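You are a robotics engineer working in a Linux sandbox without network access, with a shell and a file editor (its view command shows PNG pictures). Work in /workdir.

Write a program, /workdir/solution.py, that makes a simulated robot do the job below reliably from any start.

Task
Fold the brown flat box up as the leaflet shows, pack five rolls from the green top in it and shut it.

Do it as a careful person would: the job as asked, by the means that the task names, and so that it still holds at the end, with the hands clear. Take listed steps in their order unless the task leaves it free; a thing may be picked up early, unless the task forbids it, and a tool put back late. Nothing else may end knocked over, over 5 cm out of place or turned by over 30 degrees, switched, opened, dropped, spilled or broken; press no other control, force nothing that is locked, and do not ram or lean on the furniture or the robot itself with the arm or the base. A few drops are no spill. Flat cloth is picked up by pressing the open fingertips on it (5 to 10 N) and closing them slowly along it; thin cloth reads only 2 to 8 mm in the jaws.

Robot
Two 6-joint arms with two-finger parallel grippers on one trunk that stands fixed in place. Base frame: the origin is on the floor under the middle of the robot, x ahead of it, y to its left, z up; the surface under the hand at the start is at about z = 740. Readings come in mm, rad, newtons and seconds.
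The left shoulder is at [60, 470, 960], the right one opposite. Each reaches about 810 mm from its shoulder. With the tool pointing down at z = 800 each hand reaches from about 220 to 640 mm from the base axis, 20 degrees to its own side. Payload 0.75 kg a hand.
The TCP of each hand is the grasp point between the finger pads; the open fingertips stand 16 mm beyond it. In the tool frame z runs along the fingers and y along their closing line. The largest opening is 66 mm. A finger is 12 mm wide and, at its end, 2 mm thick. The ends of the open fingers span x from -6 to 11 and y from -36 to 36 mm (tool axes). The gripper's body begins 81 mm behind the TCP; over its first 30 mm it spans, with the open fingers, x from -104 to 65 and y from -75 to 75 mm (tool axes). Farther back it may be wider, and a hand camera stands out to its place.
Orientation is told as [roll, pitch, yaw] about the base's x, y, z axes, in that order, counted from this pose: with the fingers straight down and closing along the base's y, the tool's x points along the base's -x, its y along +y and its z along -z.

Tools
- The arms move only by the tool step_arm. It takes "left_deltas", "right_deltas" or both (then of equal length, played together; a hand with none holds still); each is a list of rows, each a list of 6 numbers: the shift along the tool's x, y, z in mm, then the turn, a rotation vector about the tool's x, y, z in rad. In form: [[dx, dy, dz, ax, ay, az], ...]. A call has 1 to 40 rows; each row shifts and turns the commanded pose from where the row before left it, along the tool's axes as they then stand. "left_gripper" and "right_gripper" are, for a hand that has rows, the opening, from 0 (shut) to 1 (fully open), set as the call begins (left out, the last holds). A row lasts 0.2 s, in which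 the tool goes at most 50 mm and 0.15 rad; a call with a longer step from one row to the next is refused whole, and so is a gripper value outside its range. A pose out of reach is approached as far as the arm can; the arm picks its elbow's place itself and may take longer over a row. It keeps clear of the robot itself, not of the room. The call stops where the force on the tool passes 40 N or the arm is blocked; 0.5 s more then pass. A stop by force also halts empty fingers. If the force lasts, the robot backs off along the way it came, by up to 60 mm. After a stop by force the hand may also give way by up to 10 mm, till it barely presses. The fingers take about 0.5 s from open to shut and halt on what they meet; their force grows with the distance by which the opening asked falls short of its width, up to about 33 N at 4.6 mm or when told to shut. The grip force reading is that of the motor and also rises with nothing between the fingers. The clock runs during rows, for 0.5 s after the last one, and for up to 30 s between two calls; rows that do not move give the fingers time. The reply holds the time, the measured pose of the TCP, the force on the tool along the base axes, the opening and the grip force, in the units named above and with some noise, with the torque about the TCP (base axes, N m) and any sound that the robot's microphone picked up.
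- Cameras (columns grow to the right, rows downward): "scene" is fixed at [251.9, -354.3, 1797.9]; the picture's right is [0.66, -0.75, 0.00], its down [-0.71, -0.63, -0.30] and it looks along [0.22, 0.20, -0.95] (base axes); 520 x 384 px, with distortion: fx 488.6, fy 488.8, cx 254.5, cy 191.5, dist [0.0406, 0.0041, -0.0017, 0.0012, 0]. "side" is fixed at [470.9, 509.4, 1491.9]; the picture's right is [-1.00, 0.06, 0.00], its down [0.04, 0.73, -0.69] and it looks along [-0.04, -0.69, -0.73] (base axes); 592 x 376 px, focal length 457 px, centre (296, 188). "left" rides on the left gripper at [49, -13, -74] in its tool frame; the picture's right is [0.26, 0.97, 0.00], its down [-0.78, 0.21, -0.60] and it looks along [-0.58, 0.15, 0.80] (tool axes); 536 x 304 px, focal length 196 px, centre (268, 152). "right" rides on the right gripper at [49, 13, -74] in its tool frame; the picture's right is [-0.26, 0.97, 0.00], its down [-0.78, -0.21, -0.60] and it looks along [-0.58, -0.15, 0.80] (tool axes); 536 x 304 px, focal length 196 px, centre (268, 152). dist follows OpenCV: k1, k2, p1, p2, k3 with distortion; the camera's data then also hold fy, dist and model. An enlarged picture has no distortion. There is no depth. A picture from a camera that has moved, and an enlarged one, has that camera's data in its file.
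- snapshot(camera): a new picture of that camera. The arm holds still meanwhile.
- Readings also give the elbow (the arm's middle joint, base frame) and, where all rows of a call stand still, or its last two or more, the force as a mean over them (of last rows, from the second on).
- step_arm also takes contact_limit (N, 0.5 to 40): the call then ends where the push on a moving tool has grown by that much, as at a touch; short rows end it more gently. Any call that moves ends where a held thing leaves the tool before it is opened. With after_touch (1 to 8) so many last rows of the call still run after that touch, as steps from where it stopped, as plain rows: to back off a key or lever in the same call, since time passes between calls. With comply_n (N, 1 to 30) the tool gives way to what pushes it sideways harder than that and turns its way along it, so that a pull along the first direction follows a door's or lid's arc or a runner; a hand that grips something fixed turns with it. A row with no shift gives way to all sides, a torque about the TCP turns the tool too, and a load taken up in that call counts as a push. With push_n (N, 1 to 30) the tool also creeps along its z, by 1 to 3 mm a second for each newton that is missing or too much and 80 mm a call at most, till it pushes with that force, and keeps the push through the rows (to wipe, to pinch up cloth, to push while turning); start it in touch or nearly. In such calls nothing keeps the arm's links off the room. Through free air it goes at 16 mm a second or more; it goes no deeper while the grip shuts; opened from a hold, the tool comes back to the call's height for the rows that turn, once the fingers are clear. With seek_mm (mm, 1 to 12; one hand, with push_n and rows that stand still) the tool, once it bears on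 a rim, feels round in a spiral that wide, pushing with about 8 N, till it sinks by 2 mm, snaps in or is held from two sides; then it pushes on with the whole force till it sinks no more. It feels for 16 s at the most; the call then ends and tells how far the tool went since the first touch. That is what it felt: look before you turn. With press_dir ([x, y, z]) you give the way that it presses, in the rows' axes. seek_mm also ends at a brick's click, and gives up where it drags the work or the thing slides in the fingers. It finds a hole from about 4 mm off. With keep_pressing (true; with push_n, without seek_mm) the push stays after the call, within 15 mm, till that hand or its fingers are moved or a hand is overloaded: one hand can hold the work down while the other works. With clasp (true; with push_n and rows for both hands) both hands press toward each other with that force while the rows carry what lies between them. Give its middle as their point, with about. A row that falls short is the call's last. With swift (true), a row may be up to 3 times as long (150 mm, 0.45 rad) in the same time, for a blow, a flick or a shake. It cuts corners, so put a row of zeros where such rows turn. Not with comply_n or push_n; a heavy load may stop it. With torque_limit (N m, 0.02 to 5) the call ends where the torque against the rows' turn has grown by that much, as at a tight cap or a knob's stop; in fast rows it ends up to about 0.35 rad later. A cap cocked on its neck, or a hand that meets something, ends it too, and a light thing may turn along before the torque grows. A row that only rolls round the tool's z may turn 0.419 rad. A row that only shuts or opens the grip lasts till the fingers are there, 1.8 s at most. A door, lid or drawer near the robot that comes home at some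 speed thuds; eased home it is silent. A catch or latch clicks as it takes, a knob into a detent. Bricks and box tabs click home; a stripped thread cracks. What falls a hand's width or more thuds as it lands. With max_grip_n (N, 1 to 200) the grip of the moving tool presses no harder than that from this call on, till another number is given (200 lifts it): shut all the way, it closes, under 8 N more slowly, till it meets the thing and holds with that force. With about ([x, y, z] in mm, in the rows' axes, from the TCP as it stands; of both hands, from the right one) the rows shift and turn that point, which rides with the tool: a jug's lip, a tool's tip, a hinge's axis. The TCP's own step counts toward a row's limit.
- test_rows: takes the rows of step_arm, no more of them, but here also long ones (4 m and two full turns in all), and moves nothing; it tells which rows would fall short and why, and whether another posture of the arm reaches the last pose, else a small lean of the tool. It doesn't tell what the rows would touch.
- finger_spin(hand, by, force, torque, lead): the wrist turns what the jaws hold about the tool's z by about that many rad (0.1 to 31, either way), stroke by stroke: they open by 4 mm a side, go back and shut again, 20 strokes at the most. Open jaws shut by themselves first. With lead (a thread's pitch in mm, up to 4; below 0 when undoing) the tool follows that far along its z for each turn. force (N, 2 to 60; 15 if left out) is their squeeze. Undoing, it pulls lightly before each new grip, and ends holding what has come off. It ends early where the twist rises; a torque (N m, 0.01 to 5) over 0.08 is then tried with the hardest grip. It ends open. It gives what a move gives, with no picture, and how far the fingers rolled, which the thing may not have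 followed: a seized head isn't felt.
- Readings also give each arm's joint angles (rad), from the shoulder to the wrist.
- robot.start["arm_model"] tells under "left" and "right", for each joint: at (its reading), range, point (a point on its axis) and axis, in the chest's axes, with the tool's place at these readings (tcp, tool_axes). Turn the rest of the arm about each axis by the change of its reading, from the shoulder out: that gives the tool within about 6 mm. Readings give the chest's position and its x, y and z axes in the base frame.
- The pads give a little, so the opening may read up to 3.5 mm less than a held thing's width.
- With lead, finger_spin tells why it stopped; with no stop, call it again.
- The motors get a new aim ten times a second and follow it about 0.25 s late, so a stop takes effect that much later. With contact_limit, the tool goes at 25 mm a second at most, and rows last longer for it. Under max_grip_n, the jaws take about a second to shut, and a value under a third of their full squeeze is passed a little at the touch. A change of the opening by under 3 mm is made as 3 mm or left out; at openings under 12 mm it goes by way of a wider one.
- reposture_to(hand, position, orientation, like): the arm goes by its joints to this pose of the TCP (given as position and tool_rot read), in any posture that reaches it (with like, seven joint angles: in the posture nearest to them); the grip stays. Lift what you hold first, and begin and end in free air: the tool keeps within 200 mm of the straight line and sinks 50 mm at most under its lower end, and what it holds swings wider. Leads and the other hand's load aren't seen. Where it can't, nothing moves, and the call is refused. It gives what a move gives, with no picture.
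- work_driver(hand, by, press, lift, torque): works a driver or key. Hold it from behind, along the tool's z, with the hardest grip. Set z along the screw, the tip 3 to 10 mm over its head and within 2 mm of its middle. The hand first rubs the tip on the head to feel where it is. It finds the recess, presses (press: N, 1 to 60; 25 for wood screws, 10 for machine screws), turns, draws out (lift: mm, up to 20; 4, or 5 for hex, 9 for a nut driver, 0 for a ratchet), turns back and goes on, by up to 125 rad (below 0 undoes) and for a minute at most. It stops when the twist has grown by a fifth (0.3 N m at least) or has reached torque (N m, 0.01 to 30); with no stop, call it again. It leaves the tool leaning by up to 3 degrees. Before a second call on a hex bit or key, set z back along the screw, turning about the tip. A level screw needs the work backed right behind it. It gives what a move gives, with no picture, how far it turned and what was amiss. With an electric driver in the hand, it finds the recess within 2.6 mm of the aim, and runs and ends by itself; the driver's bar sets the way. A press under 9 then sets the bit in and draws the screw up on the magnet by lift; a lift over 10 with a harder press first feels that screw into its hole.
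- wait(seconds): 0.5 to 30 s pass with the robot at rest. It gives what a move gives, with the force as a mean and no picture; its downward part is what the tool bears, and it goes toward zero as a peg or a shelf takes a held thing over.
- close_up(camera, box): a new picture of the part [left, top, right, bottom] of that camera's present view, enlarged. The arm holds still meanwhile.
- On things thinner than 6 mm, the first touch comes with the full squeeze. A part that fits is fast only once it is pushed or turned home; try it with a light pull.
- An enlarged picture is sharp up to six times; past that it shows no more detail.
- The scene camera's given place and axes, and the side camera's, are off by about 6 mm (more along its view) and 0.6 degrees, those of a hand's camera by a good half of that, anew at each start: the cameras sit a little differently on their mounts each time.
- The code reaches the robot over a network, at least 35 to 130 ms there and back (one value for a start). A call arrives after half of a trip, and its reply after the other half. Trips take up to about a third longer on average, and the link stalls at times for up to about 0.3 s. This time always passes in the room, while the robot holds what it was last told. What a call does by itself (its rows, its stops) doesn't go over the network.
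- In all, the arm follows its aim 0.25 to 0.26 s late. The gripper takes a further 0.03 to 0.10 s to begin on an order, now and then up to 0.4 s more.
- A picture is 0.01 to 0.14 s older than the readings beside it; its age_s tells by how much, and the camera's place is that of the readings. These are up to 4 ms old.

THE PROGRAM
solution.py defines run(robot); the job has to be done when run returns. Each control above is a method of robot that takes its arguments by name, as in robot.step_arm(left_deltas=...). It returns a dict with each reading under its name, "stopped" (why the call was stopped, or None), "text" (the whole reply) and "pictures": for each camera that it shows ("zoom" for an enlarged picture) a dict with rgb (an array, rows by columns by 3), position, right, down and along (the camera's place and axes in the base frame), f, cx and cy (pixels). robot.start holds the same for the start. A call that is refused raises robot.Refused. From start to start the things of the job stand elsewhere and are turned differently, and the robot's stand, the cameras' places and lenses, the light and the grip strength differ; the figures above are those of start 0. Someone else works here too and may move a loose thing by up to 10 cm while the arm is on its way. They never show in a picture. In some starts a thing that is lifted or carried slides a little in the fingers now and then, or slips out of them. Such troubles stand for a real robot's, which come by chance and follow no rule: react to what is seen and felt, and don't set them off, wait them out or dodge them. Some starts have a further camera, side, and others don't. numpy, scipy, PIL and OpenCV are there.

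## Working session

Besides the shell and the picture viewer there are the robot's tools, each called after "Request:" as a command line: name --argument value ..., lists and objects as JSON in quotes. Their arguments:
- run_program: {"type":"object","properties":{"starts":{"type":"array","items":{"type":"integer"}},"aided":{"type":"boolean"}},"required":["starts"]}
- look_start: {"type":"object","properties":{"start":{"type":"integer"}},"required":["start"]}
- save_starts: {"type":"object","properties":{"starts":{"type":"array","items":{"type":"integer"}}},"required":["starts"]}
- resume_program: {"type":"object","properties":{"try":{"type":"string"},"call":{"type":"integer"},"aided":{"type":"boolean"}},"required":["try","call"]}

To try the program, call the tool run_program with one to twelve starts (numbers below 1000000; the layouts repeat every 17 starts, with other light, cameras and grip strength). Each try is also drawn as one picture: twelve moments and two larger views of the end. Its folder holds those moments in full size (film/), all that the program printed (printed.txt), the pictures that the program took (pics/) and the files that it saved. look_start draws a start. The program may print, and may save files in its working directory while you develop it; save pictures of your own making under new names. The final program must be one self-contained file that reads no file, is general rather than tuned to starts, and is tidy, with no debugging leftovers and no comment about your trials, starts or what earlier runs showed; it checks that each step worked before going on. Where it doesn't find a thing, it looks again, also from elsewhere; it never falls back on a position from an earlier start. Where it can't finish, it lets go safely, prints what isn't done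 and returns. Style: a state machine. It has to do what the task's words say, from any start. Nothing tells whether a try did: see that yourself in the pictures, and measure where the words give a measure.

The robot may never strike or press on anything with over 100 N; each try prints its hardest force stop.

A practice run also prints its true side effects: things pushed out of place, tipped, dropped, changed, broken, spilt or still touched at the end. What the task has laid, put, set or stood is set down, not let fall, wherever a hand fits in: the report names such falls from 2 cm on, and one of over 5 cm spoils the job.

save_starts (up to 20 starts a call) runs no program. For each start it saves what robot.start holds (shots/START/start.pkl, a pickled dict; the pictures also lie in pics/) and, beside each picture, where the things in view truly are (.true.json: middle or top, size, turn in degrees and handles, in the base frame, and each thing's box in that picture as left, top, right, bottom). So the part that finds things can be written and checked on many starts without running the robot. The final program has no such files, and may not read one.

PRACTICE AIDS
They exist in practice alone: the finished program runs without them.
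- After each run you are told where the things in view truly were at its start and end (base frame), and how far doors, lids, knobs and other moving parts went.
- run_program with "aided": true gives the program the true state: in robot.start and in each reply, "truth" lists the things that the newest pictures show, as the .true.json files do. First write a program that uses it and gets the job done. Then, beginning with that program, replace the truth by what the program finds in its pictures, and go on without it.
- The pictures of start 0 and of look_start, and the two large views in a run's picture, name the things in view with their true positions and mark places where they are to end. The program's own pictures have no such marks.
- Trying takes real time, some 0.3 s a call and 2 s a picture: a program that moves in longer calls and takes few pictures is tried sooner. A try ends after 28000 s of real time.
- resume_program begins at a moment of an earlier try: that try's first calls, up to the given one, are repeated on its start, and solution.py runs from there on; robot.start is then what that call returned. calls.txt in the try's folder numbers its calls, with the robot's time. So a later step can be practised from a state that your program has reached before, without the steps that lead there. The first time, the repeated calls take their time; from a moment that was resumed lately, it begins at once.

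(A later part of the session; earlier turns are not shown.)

```bash
cd /workdir/dev; cat dbg.py fold0.py fold1.py fold2.py
```

```text
from arm import *
np.set_printoptions(linewidth=200,suppress=True,precision=1)
SHORT={'right side':'near side','left side':'far side','right front ear':'near front ear','left front ear':'far front ear','right back ear':'near back ear','left back ear':'far back ear','front wall':'front','wall top':'rim','inner wall':'inner','back wall':'back','lid':'lid','lid flap':'tuck','right lid wing':'near wing','left lid wing':'far wing'}
def truth(reply):
    out={}
    for t in reply.get('truth',[]):
        n=t['name']
        if n=='brown flat box': out['box']=(*t['centre'],(t['yaw']+360)%360-180,t['tilt'])
        elif 'now' in t and n.startswith('brown'): out[SHORT.get(n[15:],n[15:])]=t['now']
    return out
def brief(n): return ''.join(w[0] for w in n.split()).upper() if ' ' in n else n
def say(rig,label,hand='right'):
    a=rig.arms[hand]; B=inverse(rig.world.box()); T=B@a.pose
    tips=[apply(T,[TIP_X,s*a.width/2,TIP_Z]) for s in (-1,1)]
    tr=truth(rig.reply)
    snd=[l for l in rig.reply['text'].split('\n') if ':' not in l or 'sound' in l or 'heard' in l]
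    print(f"{rig.reply['t']:.0f} {label}: tips{tips[0]}{tips[1]} w{a.width:.1f} g{rig.reply[hand+'_grasp_force']:.1f} F{np.round(B[:3,:3]@a.force)}",
          ' '.join(f'{brief(k)}={v:.0f}' for k,v in sorted(tr.items()) if k!='box' and abs(v)>0.4), ' '.join(f'{v:.0f}' for v in tr.get('box',())), *snd)
def shot(rig,name,cam='scene',centre=(0,0,20),half=170):
    B=rig.world.box()
    pts=apply(B,[np.array(centre)+half*vec(np.cos(a),np.sin(a),0) for a in np.arange(0,6.28,0.5)])
    v=rig.zoom(cam,pts); cv2.imwrite(name+'.png',v.rgb[:,:,::-1]); return v
def hand_shot(rig,name,hand='right'):
    v=rig.look(hand); cv2.imwrite(name+'.png',v.rgb[:,:,::-1]); return v
def aided_start(robot):
    rig=Rig(robot); W=rig.world
    b=truth(robot.start)['box']; W.x[POSE]=b[0],b[1],np.radians(b[3])
    W.cov[POSE,POSE]=np.diag([1,1,0.01**2])
    for cam in ('scene','right'):
        v=rig.view(cam,robot.start['pictures'][cam]); print(cam,len(W.update(v,(24,16,8,4,2,1.5))))
    rig.move('left',frame(DOWN,[300,400,1050]))
    B=W.box()
    for p,yaw,tilt in (((-60,-120,130),80,(0,0)),((-20,0,110),20,(20,0)),((-100,-30,110),90,(-10,15))):
        rig.move('right',B@frame(turn(np.radians([*tilt,0]))@turn_deg(EZ,yaw)@DOWN,p))
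        print(len(W.update(rig.look('right'),(12,8,4,2,1.5))),np.degrees(W.x[JOINT_OFFSET['right']]),W.x[POSE],rig.arms['right'].miss())
    return rig
def tip_shot(rig,name,s,hand='right',half=40):
    a=rig.arms[hand]; v=rig.view(hand,rig.cams[hand]); v.pose=rig.world.camera(v)
    c=v.pixels(apply(inverse(rig.world.mount[hand]),[TIP_X,s*a.width/2,TIP_Z]))
    r=rig.robot.close_up(camera=hand,box=[int(c[0]-half),int(c[1]-half*.6),int(c[0]+half),int(c[1]+half*.6)])
    cv2.imwrite(name+'.png',r['pictures']['zoom']['rgb'][:,:,::-1])

LOG=[]
_send=Rig.send
def send_logged(self,hand,commanded,width=None,**o):
    r=_send(self,hand,commanded,width,**o); a=self.arms[hand]
    LOG.append(dict(hand=hand,t=r['t'],cmd=joints_for(hand,a.sent,a.q),q=a.q.copy(),aim=a.aim.copy(),way=a.way.copy(),run=a.run_up.copy(),press=a.press,F=np.array(r[hand+'_ft_force']),T=np.array(r[hand+'_ft_torque'])))
    return r
Rig.send=send_logged
def dump(): pickle.dump(LOG,open('log.pkl','wb'))
def quiet(): print('\n'.join(['.'*200]*16))

class Counted:
    def __init__(self,robot,n=0): self._r=robot; self.n=n; self.start=robot.start; self.Refused=robot.Refused
    def __getattr__(self,k):
        f=getattr(self._r,k)
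        def g(**kw):
            self.n+=1
            return f(**kw)
        return g
MARKS={}
def mark(rig,label,**extra):
    """a moment to resume from: after a standstill call"""
    rig.grip('right',None,rows=1)
    W=rig.world
    MARKS[label]=dict(call=rig.robot.n,world=dict(x=W.x.copy(),cov=W.cov.copy(),mount=dict(W.mount)),
        arms={h:{k:pickle.loads(pickle.dumps(v)) for k,v in a.__dict__.items() if k!='world'} for h,a in rig.arms.items()},
        cams={k:{kk:(vv if kk!='rgb' else vv.shape) for kk,vv in p.items()} for k,p in rig.cams.items()},extra=extra)
    pickle.dump(MARKS,open('marks.pkl','wb')); print('MARK',label,rig.robot.n)
def begin(robot):
    if STATE is None: return aided_start(Counted(robot))
    import base64,zlib
    m=pickle.loads(zlib.decompress(base64.b64decode(STATE)))
    rig=Rig(Counted(robot,m['call'])); rig.world.__dict__.update(m['world'])
    for h,a in rig.arms.items(): a.__dict__.update(m['arms'][h]); a.read(robot.start)
    rig.cams={k:dict(p,rgb=np.zeros(p['rgb'],np.uint8)) for k,p in m['cams'].items()}
    rig.extra=m['extra']
    return rig
from dbg import *
FLAP={'near side':(53.2,0),'far side':(53.2,0),'near wing':(44.7,-227),'far wing':(44.7,-227),'tuck':(45.1,0),'inner':(50.5,0)}
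def hinge_frame(name,angles,along=0.0):
    """Origin on the crease; x outward in the parent's plane, z the parent's inner normal."""
    parent,point,axis,_=PANELS[name]
    a=vec(*axis,0)
    return panel_frames(angles)[parent]@frame(np.column_stack([np.cross(EZ,a),-a,EZ]),vec(*point,0)+np.abs(a)*along)
def jaws(H,inner,alpha,w,s,lean=0.0):
    R=turn_deg(-EY,alpha)@turn_deg(EX,lean)@np.column_stack([s*EY,s*EX,-EZ])
    return H@frame(R,np.array(inner,float)-R@vec(TIP_X,-s*w/2,TIP_Z))
def tell(rig,label,H,s,name,hand=None):
    hand=hand or h; a=rig.arms[hand]; T=inverse(H)@a.pose
    tips=[apply(T,[TIP_X,k*s*a.width/2,TIP_Z]) for k in (-1,1)]
    e=T[:3,1]*s; F=H[:3,:3].T@a.force
    tr=truth(rig.reply); b=tr.get('box')
    snd=[l for l in rig.reply['text'].split('\n') if ':' not in l or 'sound' in l or 'heard' in l]
    print(f"{label}: in {tips[0][0]:.0f},{tips[0][2]:.1f} out {tips[1][0]:.0f},{tips[1][2]:.0f} a{np.degrees(np.arctan2(e[2],e[0])):.0f} w{a.width:.1f} g{rig.reply[hand+'_grasp_force']:.0f} F{F[0]:.0f},{F[2]:.0f} th={tr.get(name)}",
          f'box {b[0]:.0f} {b[1]:.0f} {b[3]:.0f}'+(f' UP {b[2]:.0f} {b[4]}' if b[2]>742 or b[4]>1 else '') if b else '', *snd)
def sync(rig,cam='scene'):
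    """take hinge angles from the truth"""
    W=rig.world
    for k,v in truth(rig.reply).items():
        if k in HINGES: W.expect(k,v,0.5)
def best_sign(A,H):
    def cost(s):
        q=A.joints(jaws(H,(0,0,20),0,66,s))
        return 99 if q is None else abs(q[5])
    return min((1,-1),key=cost)
h='right'
def use(hand):
    global h; h=hand
def relook(rig):
    W=rig.world; v=rig.look(h); sync(rig); b=truth(rig.reply).get('box')
    if b:
        for i,(val,sg) in enumerate(((b[0],0.7),(b[1],0.7),(np.radians(b[3]),0.008))): W.reset(i,val,sg)
    else: W.loosen(5,1.5)
    return len(W.update(v,(6,4,2,1.5)))
def place(rig,name):
    return rig.world.box()@hinge_frame(name,{},FLAP[name][1])
def drag(rig,goal,P=10,v=-40):
    A=rig.arms[h]; W=rig.world; B=W.box()
    def T(B,z): return B@frame(DOWN,(TIP_X,v,z+TIP_Z))
    rig.move(h,T(B,70),66,max_grip_n=200); relook(rig); B=W.box()
    rig.move(h,T(B,10),step=20)
    rig.send(h,A.commands([T(B,2)],4,0.1)+A.commands([T(B,1)],0.5,0.1,P)+A.commands([T(goal,1)],15,0.05,P)+A.commands([T(goal,5)],2,0.1)+A.commands([T(goal,80)],30,0.1))
    relook(rig); print('dragged',W.x[:2],np.degrees(W.x[2]),'goal',goal[:2,3],np.degrees(yaw_of(goal)))
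from fold0 import *
FLAP['far side']=(53.2,45)
FLAP['far wing']=(44.7,-245)
def sin(a): return math.sin(math.radians(a))
def cos(a): return math.cos(math.radians(a))
ZP=-0.5
TOP=34
def goto_station(rig,goal,tol=12,v=-40):
    W=rig.world
    for k in range(4):
        if np.linalg.norm(W.box()[:2,3]-goal[:2,3])<tol and abs(yaw_of(W.box())-yaw_of(goal))<0.06: return
        drag(rig,goal,v=v)
def hover(rig,name,pose_of,w,top):
    A=rig.arms[h]; H=place(rig,name); s=best_sign(A,H)
    goal=pose_of(H,s,top)
    if np.linalg.norm(A.pose[:2,3]-goal[:2,3])>70 or A.pose[:3,1]@goal[:3,1]<0.8:
        travel(rig,pose_of(H,s,95),w,max_grip_n=200)
    rig.move(h,goal,w,max_grip_n=200)
    relook(rig); H=place(rig,name)
    return H,s
def pin_force(H):
    out=unit(H[:2,3]-SHOULDER[h][:2])@H[:2,0]
    return np.interp(out,(-0.7,0,0.7),(10,13,17))
def land(rig,name,d,w,P,tilt,top,at):
    A=rig.arms[h]
    H,s=hover(rig,name,lambda H,s,z:jaws(H,(-d,0,z),tilt,w,s),w,top)
    rig.move(h,jaws(H,(-d,0,top),tilt,w,s),settle=1)
    rig.move(h,jaws(H,(-d,0,5),tilt,w,s),step=15,settle=2,tolerance=0.8)
    rig.send(h,A.commands([jaws(H,(-d,0,ZP+0.5),tilt,w,s)],4,0.1)+A.commands([jaws(H,(-d,0,ZP),tilt,w,s)],0.3,0.1,P,-s*w*at)); tell(rig,'down',H,s,name)
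    return H,s
def span(L,d,th,a):
    over=L*sin(th-a)-d*sin(a)-1.35*cos(a)
    return (L*cos(th)+d)*cos(a)+(L*sin(th)-1.35)*sin(a)+1.35*sin(th-a)-0.087*over, over
def resync(rig):
    A=rig.arms[h]; r=rig.reply
    rig.reply=rig.robot.reposture_to(hand=h,position=list(r[h+'_position']),orientation=list(r[h+'_tool_rot']))
    A.sent=pose_read(r,h); A.read(rig.reply); A.aim=A.q.copy(); A.lag=A.q-joints_for(h,A.sent,A.q); A.press=0
def pushing(pose,n):
    return dict(push_n=n,press_dir=[float(x) for x in -pose[2,:3]],keep_pressing=True)
PUSH=11
def inner_tip(rig,H,s):
    A=rig.arms[h]
    return apply(inverse(H)@A.pose,[TIP_X,-s*A.width/2,TIP_Z])
def leave(rig,H,s,name,d,back,top):
    A=rig.arms[h]; w=A.width
    rig.move(h,jaws(H,(-d,0,ZP),back,w,s),twist=0.09,step=9,press=6,at=-s*w/2); tell(rig,'back',H,s,name)
    rig.send(h,A.commands([jaws(H,(-d,0,ZP),min(back,5),66,s)],25,0.14,2,-s*33)+A.commands([jaws(H,(-d,0,5),4,66,s)],5,0.1)
             +A.commands([jaws(H,(-d,0,top),4,66,s)],25,0.1),66,max_grip_n=200)
    tell(rig,'up',H,s,name); sync(rig); t=rig.reply['t']; print('  miss',A.pose[:3,3]-rig.world.tool(h,A.aim)[:3,3]); resync(rig); print('  resync',rig.reply['t']-t)
def lever(rig,name):
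    W=rig.world; A=rig.arms[h]; L=FLAP[name][0]; th=max(W.angle(name),0)+(name=='inner')*W.angle('rim')
    top=max(L*sin(th)+14,30)
    d=min(61-span(L,0,th,0)[0],18 if th>8 else 12)
    w=min(span(L,d,th,0)[0]+5,66)
    print('LEVER',name,round(th),round(d))
    H,s=land(rig,name,d,w,14,-2.4 if th<6 else -1.5,top,0.25 if th<6 else 0.45)
    rig.grip(h,w-22,rows=1,max_grip_n=7); tell(rig,'grip',H,s,name)
    w0=A.width; d=-inner_tip(rig,H,s)[0]; P=pin_force(H); a=0
    if rig.reply[h+'_grasp_force']>2:
        a=20
        rig.send(h,A.commands([jaws(H,(-d,0,ZP),6,w0,s)],5,0.025,P,-s*w0/2)+A.commands([jaws(H,(-d,0,ZP),16,w0-1-th/8,s)],5,0.03,P,-s*w0/2),**pushing(jaws(H,(0,0,0),7,w0,s),PUSH)); tell(rig,'half',H,s,name)
        if A.width>w0-13:
            rig.move(h,jaws(H,(-d,0,ZP),TOP,w0-2-th/4,s),step=5,twist=0.035,press=P,at=-s*w0/2,**pushing(jaws(H,(0,0,0),25,w0,s),PUSH)); tell(rig,'rolled',H,s,name)
        else: a=8
    leave(rig,H,s,name,d,a,L+12)
def squeeze(rig,name,last=118):
    W=rig.world; A=rig.arms[h]; L=FLAP[name][0]; th=W.angle(name)
    d=min(60.5-span(L,0,th,0)[0],L-12)
    print('SQUEEZE',name,round(th),round(d))
    w=min(span(L,d,th,0)[0]+6,66)
    H,s=land(rig,name,d,w,13,2,L*sin(th)+14,0.5); P=pin_force(H)
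    over=span(L,d,th,0)[1]
    path=[(a,min(last,a+math.degrees(math.asin(min((over+d*sin(a)+1.35*cos(a))/L,1))))) for a in (4,14,24,TOP)]
    path+=[(TOP,t) for t in np.linspace(path[-1][1],last,math.ceil((last-path[-1][1])/16)+1)[1:]]
    for a,t in path:
        w=span(L,d,t,a)[0]
        p=jaws(H,(-d,0,ZP),a,w,s)
        rig.move(h,p,w,twist=0.04,step=5,press=P+(t>90)*3,at=-s*w/2,max_grip_n=20,**pushing(between(A.pose,p,0.5),PUSH+(t>80)*4)); tell(rig,f'a{a} t{t:.0f} w{w:.0f}',H,s,name)
    leave(rig,H,s,name,d,6,L+12)
def astride(H,r,t,a,w,s,lean=0):
    """the middle between the fingertips on the flap, r from the crease"""
    mid=vec(r*cos(t),0,r*sin(t)+ZP-0.8)
    return jaws(H,mid-w/2*vec(cos(a),0,sin(a)),a,w,s,lean)
def best_lean(A,H,s):
    return max((0,10,-10),key=lambda l:min(min(abs(A.joints(jaws(H,(-20,0,30),a,2,s,l))[4]) for a in (25,32,39,46,52)),0.4)-abs(l)*1e-3)
def crease(rig,name,end=167,force=15):
    W=rig.world; A=rig.arms[h]; L=FLAP[name][0]; th=W.angle(name)
    r=L-13; a0=max(th-90,-12); H=place(rig,name); lean=best_lean(A,H,best_sign(A,H))
    print('CREASE',name,round(th),lean)
    w=np.interp(th,(40,75),(44,26))
    H,s=hover(rig,name,lambda H,s,z:shift(0,0,z-L)@astride(H,L,th,a0,w,s,lean),w,L+18)
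    rig.move(h,[shift(0,0,14)@astride(H,L-6,th,a0,w,s,lean),astride(H,r-2,th,a0,w,s,lean)],step=12,settle=1); tell(rig,'astride',H,s,name)
    rig.move(h,[astride(H,r-2,th+(a0+90-th)*k,a0,2,s,lean) for k in (0,0.5,1)],0,step=12,free=False); tell(rig,'grip',H,s,name)
    top=141 if L>50 else 138
    rig.move(h,[astride(H,r,t,t-90,2,s,lean) for t in np.linspace(a0+95,top,14)],free=False,press=2); tell(rig,f'top',H,s,name)
    def on(t,a,w):
        p=vec(r*cos(t)+1.0*sin(t),0,r*sin(t)-1.0*cos(t)+ZP-0.8)
        return jaws(H,p-w*vec(cos(a),0,sin(a)),a,w,s,lean*a/50)
    rig.move(h,on(top,top-92,12),12,free=False,press=7,at=s*6); tell(rig,f'open',H,s,name)
    rig.move(h,on(top+3,32,22),22,twist=0.06,free=False,press=10,at=s*11); tell(rig,f'open',H,s,name)
    for t in np.linspace(top+3,end,4 if end>155 else 2)[1:]:
        a=math.degrees(math.asin((r*sin(t)-3)/22))*0.5 if t>155 else 18
        rig.move(h,on(t,a,22),step=5,twist=0.07,press=np.interp(t,(top,end),(10,force)),at=s*11); tell(rig,f'flat{t:.0f}',H,s,name)
    rig.move(h,[on(t,10,22) for t in (140,120,100)]+[shift(0,0,30)@on(88,5,22)],step=8,free=False); tell(rig,'up',H,s,name); sync(rig)
def edge_pose(H,L,t,a,g,w,s,lean=0):
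    """the outer pad on the flap's edge, g from its tip"""
    tip=vec(L*cos(t)+1.35*sin(t)+g*sin(a),0,L*sin(t)-1.35*cos(t)-g*cos(a)+ZP-0.8)
    return jaws(H,tip-w*vec(cos(a),0,sin(a)),a,w,s,lean)
def scoop(rig,name,top=125,a0=-12):
    W=rig.world; A=rig.arms[h]; L=FLAP[name][0]; th=W.angle(name)
    H=place(rig,name); lean=0
    g=min(L*sin(th)-2.5,24)
    need=lambda t:(g*math.tan(math.radians(90+a0-t))+2.7/max(sin(t-a0),0.3))
    w=min(need(th)+14,66)
    print('SCOOP',name,round(th),round(g),round(w))
    H,s=hover(rig,name,lambda H,s,z:shift(0,0,z)@H@shift(6,0,0)@inverse(H)@edge_pose(H,L,th,a0,g,w,s),w,g+18)
    out=H@shift(6,0,0)@inverse(H)
    rig.move(h,[shift(0,0,g)@out@edge_pose(H,L,th,a0,g,w,s),out@edge_pose(H,L,th,a0,g,w,s)],step=12,settle=1); tell(rig,'astride',H,s,name)
    for t in np.linspace(th,90+a0,4):
        w=need(t)
        rig.move(h,edge_pose(H,L,t,a0,g,w,s),w-3 if t<89+a0 else 0,step=12,free=False); tell(rig,f't{t:.0f} w{w:.0f}',H,s,name)
    w=A.width
    rig.move(h,[edge_pose(H,L,t,t-90,g,w,s) for t in np.linspace(90+a0,top,10)],free=False,press=2); tell(rig,f'top',H,s,name)
    rest=0.59*(top-15)
    rig.move(h,[edge_pose(H,L,t,t-90,g,w,s) for t in np.linspace(top,max(rest+8,90+a0),6)],free=False); tell(rig,f'back',H,s,name)
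    rig.grip(h,40,rows=1); rig.move(h,shift(0,0,40)@A.pose); tell(rig,'up',H,s,name); sync(rig)
def fold(rig,name,target=85,**kw):
    for k in range(8):
        th=rig.world.angle(name)
        if th>target: break
        if th<24: lever(rig,name)
        elif th<43: squeeze(rig,name)
        else: crease(rig,name,**kw)
from e26 import *
AMAX=47
def span2(L,d,t,a):
    """opening at which the outer finger meets the flap, and how far up the pad its edge is"""
    if t<84.3+a: return span(L,d,t,a)
    return (d*sin(t)+1.35-1.35*-cos(t))/sin(t-a), span(L,d,t,a)[1]
def fold_pass(rig,name,last,N=9):
    W=rig.world; A=rig.arms[h]; L=FLAP[name][0]; th=max(W.angle(name),0)
    d=min(61-span(L,0,th,0)[0],12 if th<8 else 0.8*L); w=min(span(L,d,th,0)[0]+5,66)
    a0=np.interp(th,(6,10,30),(-2.4,-1.5,1))
    H=place(rig,name); lean=best_lean(A,H,best_sign(A,H))
    print('PASS',name,round(th),round(d),lean)
    H,s=land(rig,name,d,w,14,a0,max(L*sin(th)+14,30),np.interp(th,(6,10,30),(0.25,0.45,0.5)))
    P=pin_force(H)+2; pull=0
    if th<38:
        rig.grip(h,w-14,rows=1,max_grip_n=8); tell(rig,'grip',H,s,name)
        pin=-inner_tip(rig,H,s)[0]; d=A.width+0.5-span(L,0,th,0)[0]; pull=3
    else: pin=d
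    over=span(L,d,th,0)[1]
    def stuck(a): return a+math.degrees(math.asin(min((over+d*sin(a)+1.35*cos(a))/L,1)))
    rolls=np.linspace(0,AMAX,48); ts=[min(stuck(a),a+80) for a in rolls]
    end=last if ts[-1]-AMAX>43 else min(ts[-1],last)
    while span2(L,d,end,AMAX)[0]<3 or (end>140 and (L*cos(end)+d)*cos(AMAX+5.7)+(L*sin(end)-1.35)*sin(AMAX+5.7)<0): end-=1
    def pose(t,w=None):
        a=np.interp(t,ts,rolls); w=span2(L,d,t,a)[0] if w is None else w
        return jaws(H,(-pin-pull*(1+min((t-th)/40,1)),0,ZP),a,w,s,lean*np.clip((a-12)/20,0,1)),w
    first=A.commands([jaws(H,(-pin-pull,0,ZP),a0,A.width,s)],2,0.025,P,-s*A.width/4) if pull else []
    stops=np.linspace(th,end,math.ceil((end-th)/22)+1)
    for t0,t in zip(stops,stops[1:]):
        w=pose(t)[1]
        rig.send(h,first+A.commands([pose(k)[0] for k in np.linspace(t0,t,4)[1:]],4,0.035 if t0<25 else 0.06,P,-s*w/2),max(w-(6 if t<100 else 1.5),0),max_grip_n=N if t<70 else 13); first=[]
        tell(rig,f't{t:.0f} w{w:.0f}',H,s,name)
    rest=max(0.59*(end-15),th); pin=-inner_tip(rig,H,s)[0]; pull=0
    if end>100:
        p,w=pose((end+rest)/2); rig.send(h,A.commands([p],8,0.1,7,-s*w/2),w+1)
    rig.send(h,A.commands([jaws(H,(-pin,0,ZP),18,60,s)],25,0.14,3,-s*30)+A.commands([jaws(H,(-pin,0,2),5,66,s)],10,0.14)
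             +A.commands([jaws(H,(-pin,0,L+12),4,66,s)],25,0.1),66,max_grip_n=200)
    tell(rig,'up',H,s,name); sync(rig)
def fold_flap(rig,name,rest,last):
    use('right')
    for k in range(7):
        if rig.world.angle(name)>=rest: return
        fold_pass(rig,name,last)
```

```bash
cd /workdir/dev; cat ear.py front.py two.py front2.py
```

```text
from fold1 import *
def face_points(name,z,step=2.0):
    c=np.array(PANELS[name][3],np.float32)
    lo,hi=c.min(0),c.max(0)
    g=np.array([(u,v) for u in np.linspace(lo[0],hi[0],int((hi[0]-lo[0])/step)+1) for v in np.linspace(lo[1],hi[1],int((hi[1]-lo[1])/step)+1)])
    g=g[[cv2.pointPolygonTest(c,(float(u),float(v)),True)>-0.01 for u,v in g]]
    return np.column_stack([g,np.full(len(g),z)])
def gap_for(points,pose,s):
    """opening at which the outer finger meets the points; pose is that of shut jaws on the pin"""
    p=apply(inverse(pose),points); t=TIP_Z-p[:,2]
    ok=(t>0)&(p[:,0]>-2.1-0.35*t)&(p[:,0]<7.2+0.22*t)
    return (s*p[ok,1]-0.087*t[ok]).max() if ok.any() else 0.0
def corner(name):
    s=1 if 'far' in name else -1; e=1 if 'front' in name else -1
    return vec(s*106.5,e*78.2,CARD/2),e*EY,-s*EX
def ear_stage(rig,name,psi,rho,P=12,roll=5,lean=0,wend=3):
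    W=rig.world; A=rig.arms[h]; th0=W.angle(name); O,X,Y=corner(name)
    way=lambda g:cos(g)*X+sin(g)*Y
    pin=O+rho*way(psi)
    face=face_points(name,-CARD/2)
    def ear(t): return panel_frames({**W.angles(),name:t})[name]
    def pose(g,w,s,z=ZP,a=roll):
        c=way(g); H=frame(np.column_stack([c,np.cross(EZ,c),EZ]),pin)
        k=np.sign(np.cross(c,EZ)@way(psi))
        return jaws(H,(0,0,z),a,w,s,k*lean)
    def tip_on_ear(g):
        top=apply(ear(th0),vec(np.sign(O[0])*157.7,O[1],0))
        p=apply(inverse(ear(th0)),vec(*(pin+64*way(g))[:2],top[2]))
        return abs(p[1])-78.2 if p[1]*O[1]>0 else -99,-p[2]
    g0=max(g for g in range(-120,90) if tip_on_ear(g)[1]>11 and 5<tip_on_ear(g)[0]<45)
    B=W.box()
    s=min((1,-1),key=lambda s:max(abs(A.joints(B@pose(g,30,s))[5]) for g in (g0,psi-90)))
    print('EAR',name,round(th0),'g0',g0,np.round(tip_on_ear(g0)))
    up=A.pose.copy(); up[2,3]=max(up[2,3],840)
    rig.move(h,[up,B@pose(g0,64,s,85,2),B@pose(g0,64,s,66,2)],64,max_grip_n=200); relook(rig); B=W.box()
    rig.move(h,B@pose(g0,64,s,60,2),settle=1)
    rig.send(h,A.commands([B@pose(g0,64,s,4,3)],15,0.1)+A.commands([B@pose(g0,64,s,ZP+0.5,3)],3,0.1)+A.commands([B@pose(g0,64,s,ZP,3)],0.3,0.1,P,-s*32))
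    tell(rig,'down',B@pose(g0,0,s,0,0)@frame(np.column_stack([s*EY,s*EX,-EZ]),(TIP_X,0,TIP_Z)),s,name)
    def step(t,extra=0):
        g=min((t+psi)/2-90,g0+(t-th0)*1.0)
        w=max(gap_for(apply(ear(t),face),pose(g,0,s),s)+extra,wend)
        w=min(w,64)
        rig.move(h,B@pose(g,w,s),w,step=4,twist=0.11,press=P,at=-s*w/2,max_grip_n=20)
        tell(rig,f't{t:.0f} g{g:.0f} w{w:.0f}',B@pose(g,0,s,0,0)@frame(np.column_stack([s*EY,s*EX,-EZ]),(TIP_X,0,TIP_Z)),s,name)
        return g,w
    for t in np.linspace(th0,psi,5)[1:]: step(t)
    rest=0.59*(psi-15)
    step(psi-22)
    if psi>120: step(psi-45)
    g,w=step(rest,3)
    rig.move(h,[B@pose(g,w,s,3),B@pose(g,w,s,70)],step=20,free=False); sync(rig); say(rig,'up')

def ear_squeeze(rig,name,r=34,depth=36):
    W=rig.world; A=rig.arms[h]; th0=W.angle(name); O,X,Y=corner(name); side=name.split()[0]+' side'
    a=W.angle(side); up=cos(a)*-Y+sin(a)*EZ; Yn=sin(a)*Y+cos(a)*EZ
    way=lambda g:cos(g)*X+sin(g)*Yn
    def pose(t,s,z=53-depth):
        half=(180-t)/2; mid=O+r*cos(half)*way(180-half)+z*up; c=way(90-half)
        R=np.column_stack([np.cross(s*c,-up),s*c,-up])
        return frame(R,mid-R@vec(TIP_X,0,TIP_Z))
    B=W.box()
    s=min((1,-1),key=lambda s:max(abs(A.joints(B@pose(t,s))[5]) for t in (th0,180)))
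    print('EARSQ',name,round(th0))
    top=A.pose.copy(); top[2,3]=max(top[2,3],840)
    r0=r; r=min(r,25/sin((180-th0)/2)-12*0.8)
    rig.move(h,[top,B@pose(th0,s,85),B@pose(th0,s,66)],66,max_grip_n=200); relook(rig); B=W.box()
    rig.move(h,B@pose(th0,s,62),settle=1)
    rig.move(h,B@pose(th0,s),step=12,settle=1); say(rig,'down')
    for t in np.linspace(th0,180,6):
        w=2*(r+10)*sin((180-t)/2)
        rig.move(h,B@pose(t,s),w,step=6,free=False,max_grip_n=20); say(rig,f't{t:.0f} w{w:.0f}')
    rig.move(h,B@pose(100,s),66,free=False); say(rig,'open')
    rig.move(h,B@pose(100,s,75),free=False); say(rig,'up'); sync(rig)
from ear import *
def xz(a): return vec(cos(a),0,sin(a))
def chain(b,lip,r):
    return 52.9*xz(b)+7*xz(b+lip/2)+r*xz(b+lip)+vec(0,0,ZP-0.8)
def angles3(rig):
    t=truth(rig.reply); return ' '.join(f'{brief(k)}={t[k]:.1f}' for k in ('front','rim','inner','near side','far side','near front ear','far front ear') if k in t)
def scoop_front(rig,a0=-12,top=132):
    W=rig.world; A=rig.arms[h]; b0=W.angle('front'); th=W.angle('rim')+W.angle('inner')
    g=min(chain(b0,th,50.5)[2]-1.5,22)
    def pose(H,b,lip,a,w,s):
        tip=chain(b,lip,50.5)+1.35*xz(b+lip-90)+g*xz(a-90)
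        return jaws(H,tip-w*xz(a),a,w,s)
    need=lambda t:(g*math.tan(math.radians(90+a0-t))+2.7/max(sin(t-a0),0.3))
    w=min(need(b0+th)+14,66)
    print('SCOOP FRONT',round(b0),round(th),round(g),round(w))
    H,s=hover(rig,'front',lambda H,s,z:shift(0,0,z)@pose(H@shift(6,0,0),b0,th,a0,w,s),w,g+18)
    rig.move(h,[shift(0,0,g)@pose(H@shift(6,0,0),b0,th,a0,w,s),pose(H@shift(6,0,0),b0,th,a0,w,s)],step=12,settle=1); tell(rig,'astride '+angles3(rig),H,s,'inner')
    for t in np.linspace(b0+th,90+a0,4):
        w=need(t)
        rig.move(h,pose(H,b0,t-b0,a0,w,s),w-3 if t<89+a0 else 0,step=12,free=False); tell(rig,f't{t:.0f} w{w:.0f} '+angles3(rig),H,s,'inner')
    w=2
    def go(path,press,label):
        rig.move(h,[pose(H,b,l,b+l-90,w,s) for b,l in path],free=False,press=press,step=10,twist=0.08); tell(rig,label+' '+angles3(rig),H,s,'inner')
    go([(b0,l) for l in np.linspace(90+a0-b0,top,6)],6,'lip')
    for b in (30,60,75,88):
        go([(b,140-b)],9,f'front{b}')
    go([(70,56),(46,62)],0,'back')
    rig.grip(h,30,rows=1); rig.move(h,A.pose@shift(0,0,-40)); tell(rig,'up '+angles3(rig),H,s,'inner'); sync(rig)
def roll_over(rig,r=36):
    W=rig.world; A=rig.arms[h]; b0=W.angle('front'); l0=W.angle('rim')+W.angle('inner')
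    def pose(H,b,lip,a,w,s,off=0):
        d=b+lip; back=90+a+24.7
        corner=chain(b,lip,50.5)+1.35*xz(d-90)-(50.5-r)*xz(max(d,back))+off*xz(back-90)
        return jaws(H,corner+3*xz(a)*np.clip((195+a-d)/30,0,1),a,w,s)
    print('ROLL OVER',round(b0),round(l0))
    H,s=hover(rig,'front',lambda H,s,z:shift(0,0,z)@pose(H,b0,l0,25,66,s,12),66,25)
    rig.move(h,pose(H,b0,l0,25,66,s,6),step=12,settle=1); tell(rig,'at '+angles3(rig),H,s,'inner')
    for b,l,a,P in ((b0,l0,25,0),(55,85,22,4),(68,105,10,7),(80,125,0,9)):
        rig.move(h,pose(H,b,l,a,66,s),step=6,twist=0.06,free=False,press=P,at=-s*33); tell(rig,f'b{b:.0f} l{l:.0f} '+angles3(rig),H,s,'inner')
    for b,l,P in ((84,130,9),(88,145,8),(90,160,6),(90,172,3),(90,180,2)):
        p=pose(H,b,l,0,66,s); inner=apply(inverse(H)@p,vec(TIP_X,-s*33,TIP_Z))
        w=chain(b,0,0)[0]-7*cos(b)+1.35-inner[0]
        rig.move(h,pose(H,b,l,0,w,s),w if l<180 else 0,step=5,free=False,press=P,at=-s*w/2,max_grip_n=30); tell(rig,f'b{b:.0f} l{l:.0f} w{w:.0f} '+angles3(rig),H,s,'inner')
    rig.grip(h,40,rows=1); tell(rig,'open '+angles3(rig),H,s,'inner'); rig.move(h,shift(0,0,70)@A.pose); tell(rig,'up '+angles3(rig),H,s,'inner'); sync(rig)
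FLAP['front']=(52.9,0)
from front import *
def travel(rig,goal,w=None,z=870,**o):
    A=rig.arms[h]; a=A.pose.copy(); a[2,3]=max(a[2,3],z); b=goal.copy(); b[2,3]=max(b[2,3],z)
    qa,qb=A.joints(a),joints_for(h,b)
    if abs(qb[3])>2: qb=joints_for(h,b,np.zeros(6))
    qa=qa+rig.world.x[JOINT_OFFSET[h]]
    way=[frame(arm_frames(h,qa+k*(qb-qa))[-1][:3,:3],a[:3,3]+k*(b[:3,3]-a[:3,3])) for k in np.linspace(0,1,7)]
    rig.move(h,way+[goal],w,step=45,twist=0.13,**o)
def slide(rig,goal,name='near side',v=0):
    use('right'); W=rig.world; A=rig.arms[h]; th=W.angle(name)
    H0=hinge_frame(name,{},v); s=best_sign(A,W.box()@H0); t=max(th,84)
    def pose(B,w,z=0): return shift(0,0,z)@astride(B@H0,36,t,t-90,w,s)
    up=A.pose.copy(); up[2,3]=max(up[2,3],870)
    rig.move(h,[up,pose(W.box(),40,70),pose(W.box(),40,45)],40,max_grip_n=200); relook(rig); B=W.box()
    rig.move(h,pose(B,40),step=15,settle=1); rig.move(h,pose(B,2),0,free=False)
    rig.move(h,[pose(between(B,goal,k),2,1.5) for k in np.linspace(0,1,6)]+[pose(goal,2)],free=False,step=20,twist=0.06)
    rig.grip(h,40,rows=1); rig.move(h,pose(goal,40,70))
    W.x[POSE]=*goal[:2,3],yaw_of(goal); relook(rig); print('slid',W.x[:2],np.degrees(W.x[2]))
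def hand_at(p,toward,tilt,spin=0):
    """fingers tilted toward an azimuth; spin 0: the camera looks that way"""
    return frame(turn_deg(EZ,toward)@turn_deg(-EY,tilt)@turn_deg(EZ,spin)@DOWN,p)
def calibrate_left(rig):
    use('left'); W=rig.world; A=rig.arms[h]; c=apply(W.box(),vec(0,150,0))
    rig.move(h,frame(DOWN,(300,200,950)),66)
    for d,z,az,tilt,spin in (((-20,90),130,-80,20,0),((-90,70),110,-60,15,-45),((20,70),100,-70,35,50),((-50,40),90,-75,40,-70)):
        rig.move(h,hand_at(c+vec(*d,z),az,tilt,spin)); print(relook(rig),np.degrees(W.x[JOINT_OFFSET['left']]),A.miss())
def grasp_pose(A,p,spin=0):
    az=math.degrees(math.atan2(*(p-SHOULDER[A.hand])[1::-1]))
    for tilt in range(0,50,5):
        T=hand_at(p,az,tilt,spin)
        if np.linalg.norm(apply(shift(0,0,80)@T,vec(0,0,-HAND))-SHOULDER[A.hand])<590: return T
def move_roll(rig,hand,p,q):
    use(hand); A=rig.arms[h]; T=grasp_pose(A,vec(*p[:2],TABLE_Z+19)); G=frame(turn(EZ*(math.atan2(*(vec(*q,0)-SHOULDER[h])[1::-1])-math.atan2(*(T[:3,3]-SHOULDER[h])[1::-1])))@T[:3,:3],(*q,TABLE_Z+20))
    T=T@shift(-TIP_X,0,-6*(T[2,2]>-0.95))
    rig.move(h,[shift(0,0,70)@T,shift(0,0,30)@T],66,settle=1,max_grip_n=200); rig.move(h,T,step=15,settle=1); rig.grip(h,0); print('roll w',A.width)
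    rig.move(h,[shift(0,0,60)@T,shift(0,0,60)@G,G],settle=1); rig.grip(h,66,rows=1); rig.move(h,shift(0,0,70)@G)
def pin(rig,hand,u,v,toward,tilt=30,P=24):
    use(hand); A=rig.arms[h]; B=rig.world.box()
    def T(z):
        t=hand_at((0,0,0),toward,tilt,180); return B@frame(t[:3,:3],vec(u,v,z)-t[:3,:3]@vec(-2.1,0,TIP_Z))
    travel(rig,T(90),50,max_grip_n=200); rig.move(h,T(10),step=25,settle=1)
    rig.send(h,A.commands([T(2)],4,0.1)+A.commands([T(1)],0.3,0.1,P)); say(rig,'pinned',h)
    return T
def unpin(rig,hand,T):
    use(hand); A=rig.arms[h]
    rig.send(h,A.commands([T(5)],2,0.1)+A.commands([T(110)],30,0.1))
def two_tips(H,a,b,s):
    """outer fingertip at a, inner at b"""
    d=a-b; w=np.linalg.norm(d)
    return jaws(H,b,math.degrees(math.atan2(d[2],d[0])),w,s),w
def front_job(rig):
    W=rig.world; T=pin(rig,'right',0,-35,90)
    use('left'); A=rig.arms[h]; lip=W.angle('rim')+W.angle('inner'); H=place(rig,'front'); s=best_sign(A,H)
    def outer(p,a,w=66): return jaws(H,p-w*xz(a),a,w,s)
    travel(rig,outer(vec(110,0,40),-35),66); relook(rig); H=place(rig,'front')
    rig.move(h,[outer(vec(80,0,12),-35),outer(vec(62,0,3),-35)],step=12,settle=2); tell(rig,'near '+angles3(rig),H,s,'front')
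    rig.move(h,outer(vec(56,0,0),-35),step=4,free=False,press=3,at=s*33); tell(rig,'down '+angles3(rig),H,s,'front')
    def on_wall(b): return outer(np.interp(b,(0,25,92),(48,48,48))*xz(b)+1.35*xz(b-90)+vec(0,0,1.5),np.interp(b,(0,45),(-35,-40)))
    for bs in ((0,),(5,10,20,30,45),(55,65,75,85,96)):
        rig.move(h,[on_wall(b) for b in bs],step=4,free=False); tell(rig,f'b{bs[-1]} '+angles3(rig),H,s,'front')
    rig.move(h,[on_wall(b) for b in (80,65,50)]+[shift(0,0,0)@H@shift(25,0,0)@inverse(H)@on_wall(45)],step=8,free=False); tell(rig,'off '+angles3(rig),H,s,'front')
    rig.move(h,H@shift(60,0,30)@inverse(H)@on_wall(45)); sync(rig)
    mark(rig,'raised',T=None)
def roll_left(rig,r=33):
    use('left'); W=rig.world; A=rig.arms[h]; b0=W.angle('front'); l0=W.angle('rim')+W.angle('inner')
    H=place(rig,'front')@shift(0,0,0); s=best_sign(A,H); H=H@shift(0,15*np.sign(H[0,1])*-1,0)
    lean=max((-15,15),key=lambda l:jaws(H,(0,0,0),0,0,s,l)[0,2])
    def tip(b,l,off=0):
        rim=min(l-5,88); p=52.9*xz(b)+7*xz(b+rim)+r*xz(b+l)
        return p+(1.35+off)*xz(b+l-90)+3*EX*np.clip((190-b-l)/40,0,1)
    def pose(p,a,w): return jaws(H,p,a,w,s,lean)
    rig.move(h,[pose(tip(b0,l0,30),-20,66),pose(tip(b0,l0,8),-20,66)],66,step=15,settle=1); tell(rig,'at '+angles3(rig),H,s,'front')
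    for path in (((b0,l0),(58,79),(70,90)),((78,94),(86,98))):
        rig.move(h,[pose(tip(b,l),-20,66) for b,l in path],step=4,free=False,settle=1,tolerance=3); tell(rig,f'{path[-1]} '+angles3(rig),H,s,'front')
    for l,a in ((105,-20),(122,-15),(140,-10),(155,-6),(168,-3),(180,0)):
        p=tip(90,l); w=(1.35-p[0])/cos(a)
        rig.move(h,pose(p,a,w),w if l<180 else 0,step=4,twist=0.06,free=False,press=np.interp(l,(100,180),(6,2)),at=-s*w/2,max_grip_n=200); tell(rig,f'l{l:.0f} w{w:.0f} p{p[0]:.0f},{p[2]:.0f} '+angles3(rig),H,s,'front')
    rig.grip(h,40,rows=1); tell(rig,'open '+angles3(rig),H,s,'front'); rig.move(h,shift(0,0,70)@A.pose); tell(rig,'up '+angles3(rig),H,s,'front'); sync(rig)
from two import *
def lip_point(b,l,r,off=0):
    """on the lip's outer face, r from the rim's crease"""
    return 52.9*xz(b)+7*xz(b+min(0.75*l,90))+(r-7)*xz(b+l)+(1.35+off)*xz(b+l-90)
def front_up(rig):
    W=rig.world
    use('left'); A=rig.arms[h]; H=place(rig,'front'); s=best_sign(A,H)
    def outer(p,a=-35,w=66): return jaws(H,p-w*xz(a),a,w,s)
    T=lambda l:tell(rig,l+' '+angles3(rig),H,s,'front')
    travel(rig,outer(vec(135,0,50),-20),66); relook(rig); H=place(rig,'front')
    rig.move(h,[outer(vec(125,0,15),-20),outer(vec(118,0,4),-20)],step=12,settle=2); T('near')
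    rig.move(h,outer(vec(116,0,-0.5),-20),step=2,free=False,press=3,at=s*33); T('down')
    rig.move(h,outer(vec(104,0,-0.5),-20),step=3,free=False,press=3,at=s*33); T('push')
    rim=vec(52.9,0,0)
    for ls in ((5,10,15,25,35),(45,55,68)):
        rig.move(h,[outer(rim+np.interp(l,(10,70),(51,50))*xz(l),np.interp(l,(20,70),(-20,0))) for l in ls],step=3,free=False); T(f'l{ls[-1]}')
    rig.move(h,[outer(rim+53*xz(50),-10),outer(rim+62*xz(40),-15),outer(rim+72*xz(30),-25),outer(vec(128,0,12))],step=8,free=False); T('off'); relook(rig); H=place(rig,'front')
    l0=W.angle('rim')+W.angle('inner'); g=min((lip_point(0,l0,57.5)[2]-2)/sin(50),32)
    assert g>5
    def tip(b,l): return lip_point(b,l,57.5)-g*xz(max(b+l,50))
    rig.move(h,[outer(tip(0,l0)+vec(20,0,1)),outer(tip(0,l0)+vec(4,0,0))],step=10,settle=1); T(f'under g{g:.0f}')
    rig.move(h,[outer(tip(b,l)) for b,l in ((0,l0),(0,35),(5,50))],step=5,free=False); T('on')
    for path in (((10,45,20),(20,42,14)),((35,38,14),(50,36,14),(65,36,14),(80,36,14),(94,36,14))):
        rig.move(h,[outer(lip_point(*p)) for p in path],step=5,free=False); T(f'{path[-1]}')
    rig.move(h,[outer(lip_point(b,l,14)) for b,l in ((70,30),(50,25))]+[outer(lip_point(45,22,14,25))],step=10,free=False); T('off')
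    sync(rig)
def side_pose(B,name,r,t,du=0,dz=0,v=-25):
    k=1 if 'far' in name else -1
    R=turn_deg(EY,-k*(t-90))@hand_at((0,0,0),90,25,180)[:3,:3]
    return B@frame(R,vec(k*(106.5+r*cos(t)+du),v,r*sin(t)+dz)-R@vec(TIP_X,0,TIP_Z))
def hold_side(rig,name,t=94,press=0):
    use('right'); A=rig.arms[h]; B=rig.world.box()
    pose=lambda *a:side_pose(B,name,*a)
    up=A.pose.copy(); up[2,3]=max(up[2,3],TABLE_Z+90)
    rig.move(h,[up,pose(30,90,8,45)],44,step=25,max_grip_n=200)
    rig.move(h,pose(30,90,8),step=15,settle=1)
    rig.move(h,[pose(30,90,4),pose(30,t),pose(30,t)],0,free=False)
    if press: rig.move(h,pose(29.5,t),step=0.2,press=press)
    say(rig,'hold '+name,h)
def drop_side(rig,name):
    use('right'); B=rig.world.box()
    rig.move(h,side_pose(B,name,30,92),free=False); rig.grip(h,30,rows=1); rig.move(h,side_pose(B,name,30,90,0,50)); say(rig,'off',h)
def roll2(rig,r=33,u=-35):
    W=rig.world; b0=W.angle('front'); l0=W.angle('rim')+W.angle('inner')
    assert b0>30
    use('left'); A=rig.arms[h]
    H=place(rig,'front'); s=best_sign(A,H); H=H@shift(0,u*np.sign(H[0,1]),0)
    lean=max((-10,10),key=lambda l:jaws(H,(0,0,0),0,0,s,l)[0,2])
    T=lambda l:tell(rig,l+' '+angles3(rig),H,s,'front','left')
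    def pose(p,a,w): return jaws(H,p+3*xz(a),a,w,s,lean)
    rig.move(h,[shift(0,0,45)@A.pose,pose(lip_point(b0,l0,70,50),-48,40)])
    R=rig.arms['right']; p=W.tool('right',R.aim); rig.send('right',R.commands([shift(0,0,0.5)@p],0.2,0.1)+R.commands([shift(0,0,8)@p],3,0.1))
    hold_side(rig,'near side',press=7); use('left')
    rig.move(h,[pose(lip_point(b0,l0,r+5,30),-48,40),pose(lip_point(b0,l0,r,8),-48,40)],40,step=15,settle=1); T('at')
    for path,w in ((((b0,l0,-48),(65,25,-42),(85,30,-36)),40),(((92,40,-32),(92,60,-30)),50),(((92,82,-28),),50)):
        rig.move(h,[pose(lip_point(b,l,r),a,w) for b,l,a in path],w,step=4,free=False,settle=1,tolerance=2); T(f'{path[-1]} {lip_point(*path[-1][:2],r)}')
    mark(rig,'held')
    drop_side(rig,'near side'); hold_side(rig,'far side'); drop_side(rig,'far side')
    shot(rig,'set'); T('set')
    mark(rig,'set')
    use('left')
    for b,l,a in ((90,92,-25),(90,110,-20),(90,125,-15),(90,140,-10),(90,155,-6),(90,168,-3),(90,180,0)):
        p=lip_point(b,l,r+4); p=p+3*xz(a)*np.clip((150-l)/40,0,1); w=(1.35+45*cos(b)-p[0])/cos(a)
        rig.move(h,jaws(H,p,a,w,s,lean),w if l<180 else 0,step=4,twist=0.06,free=False,press=np.interp(l,(100,180),(4,2)),at=-s*w/2,max_grip_n=200); T(f'l{l:.0f} w{w:.0f} p{p[0]:.0f},{p[2]:.0f}')
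    rig.grip(h,40,rows=1); T('open'); rig.move(h,shift(0,0,70)@A.pose); T('up'); sync(rig)
```

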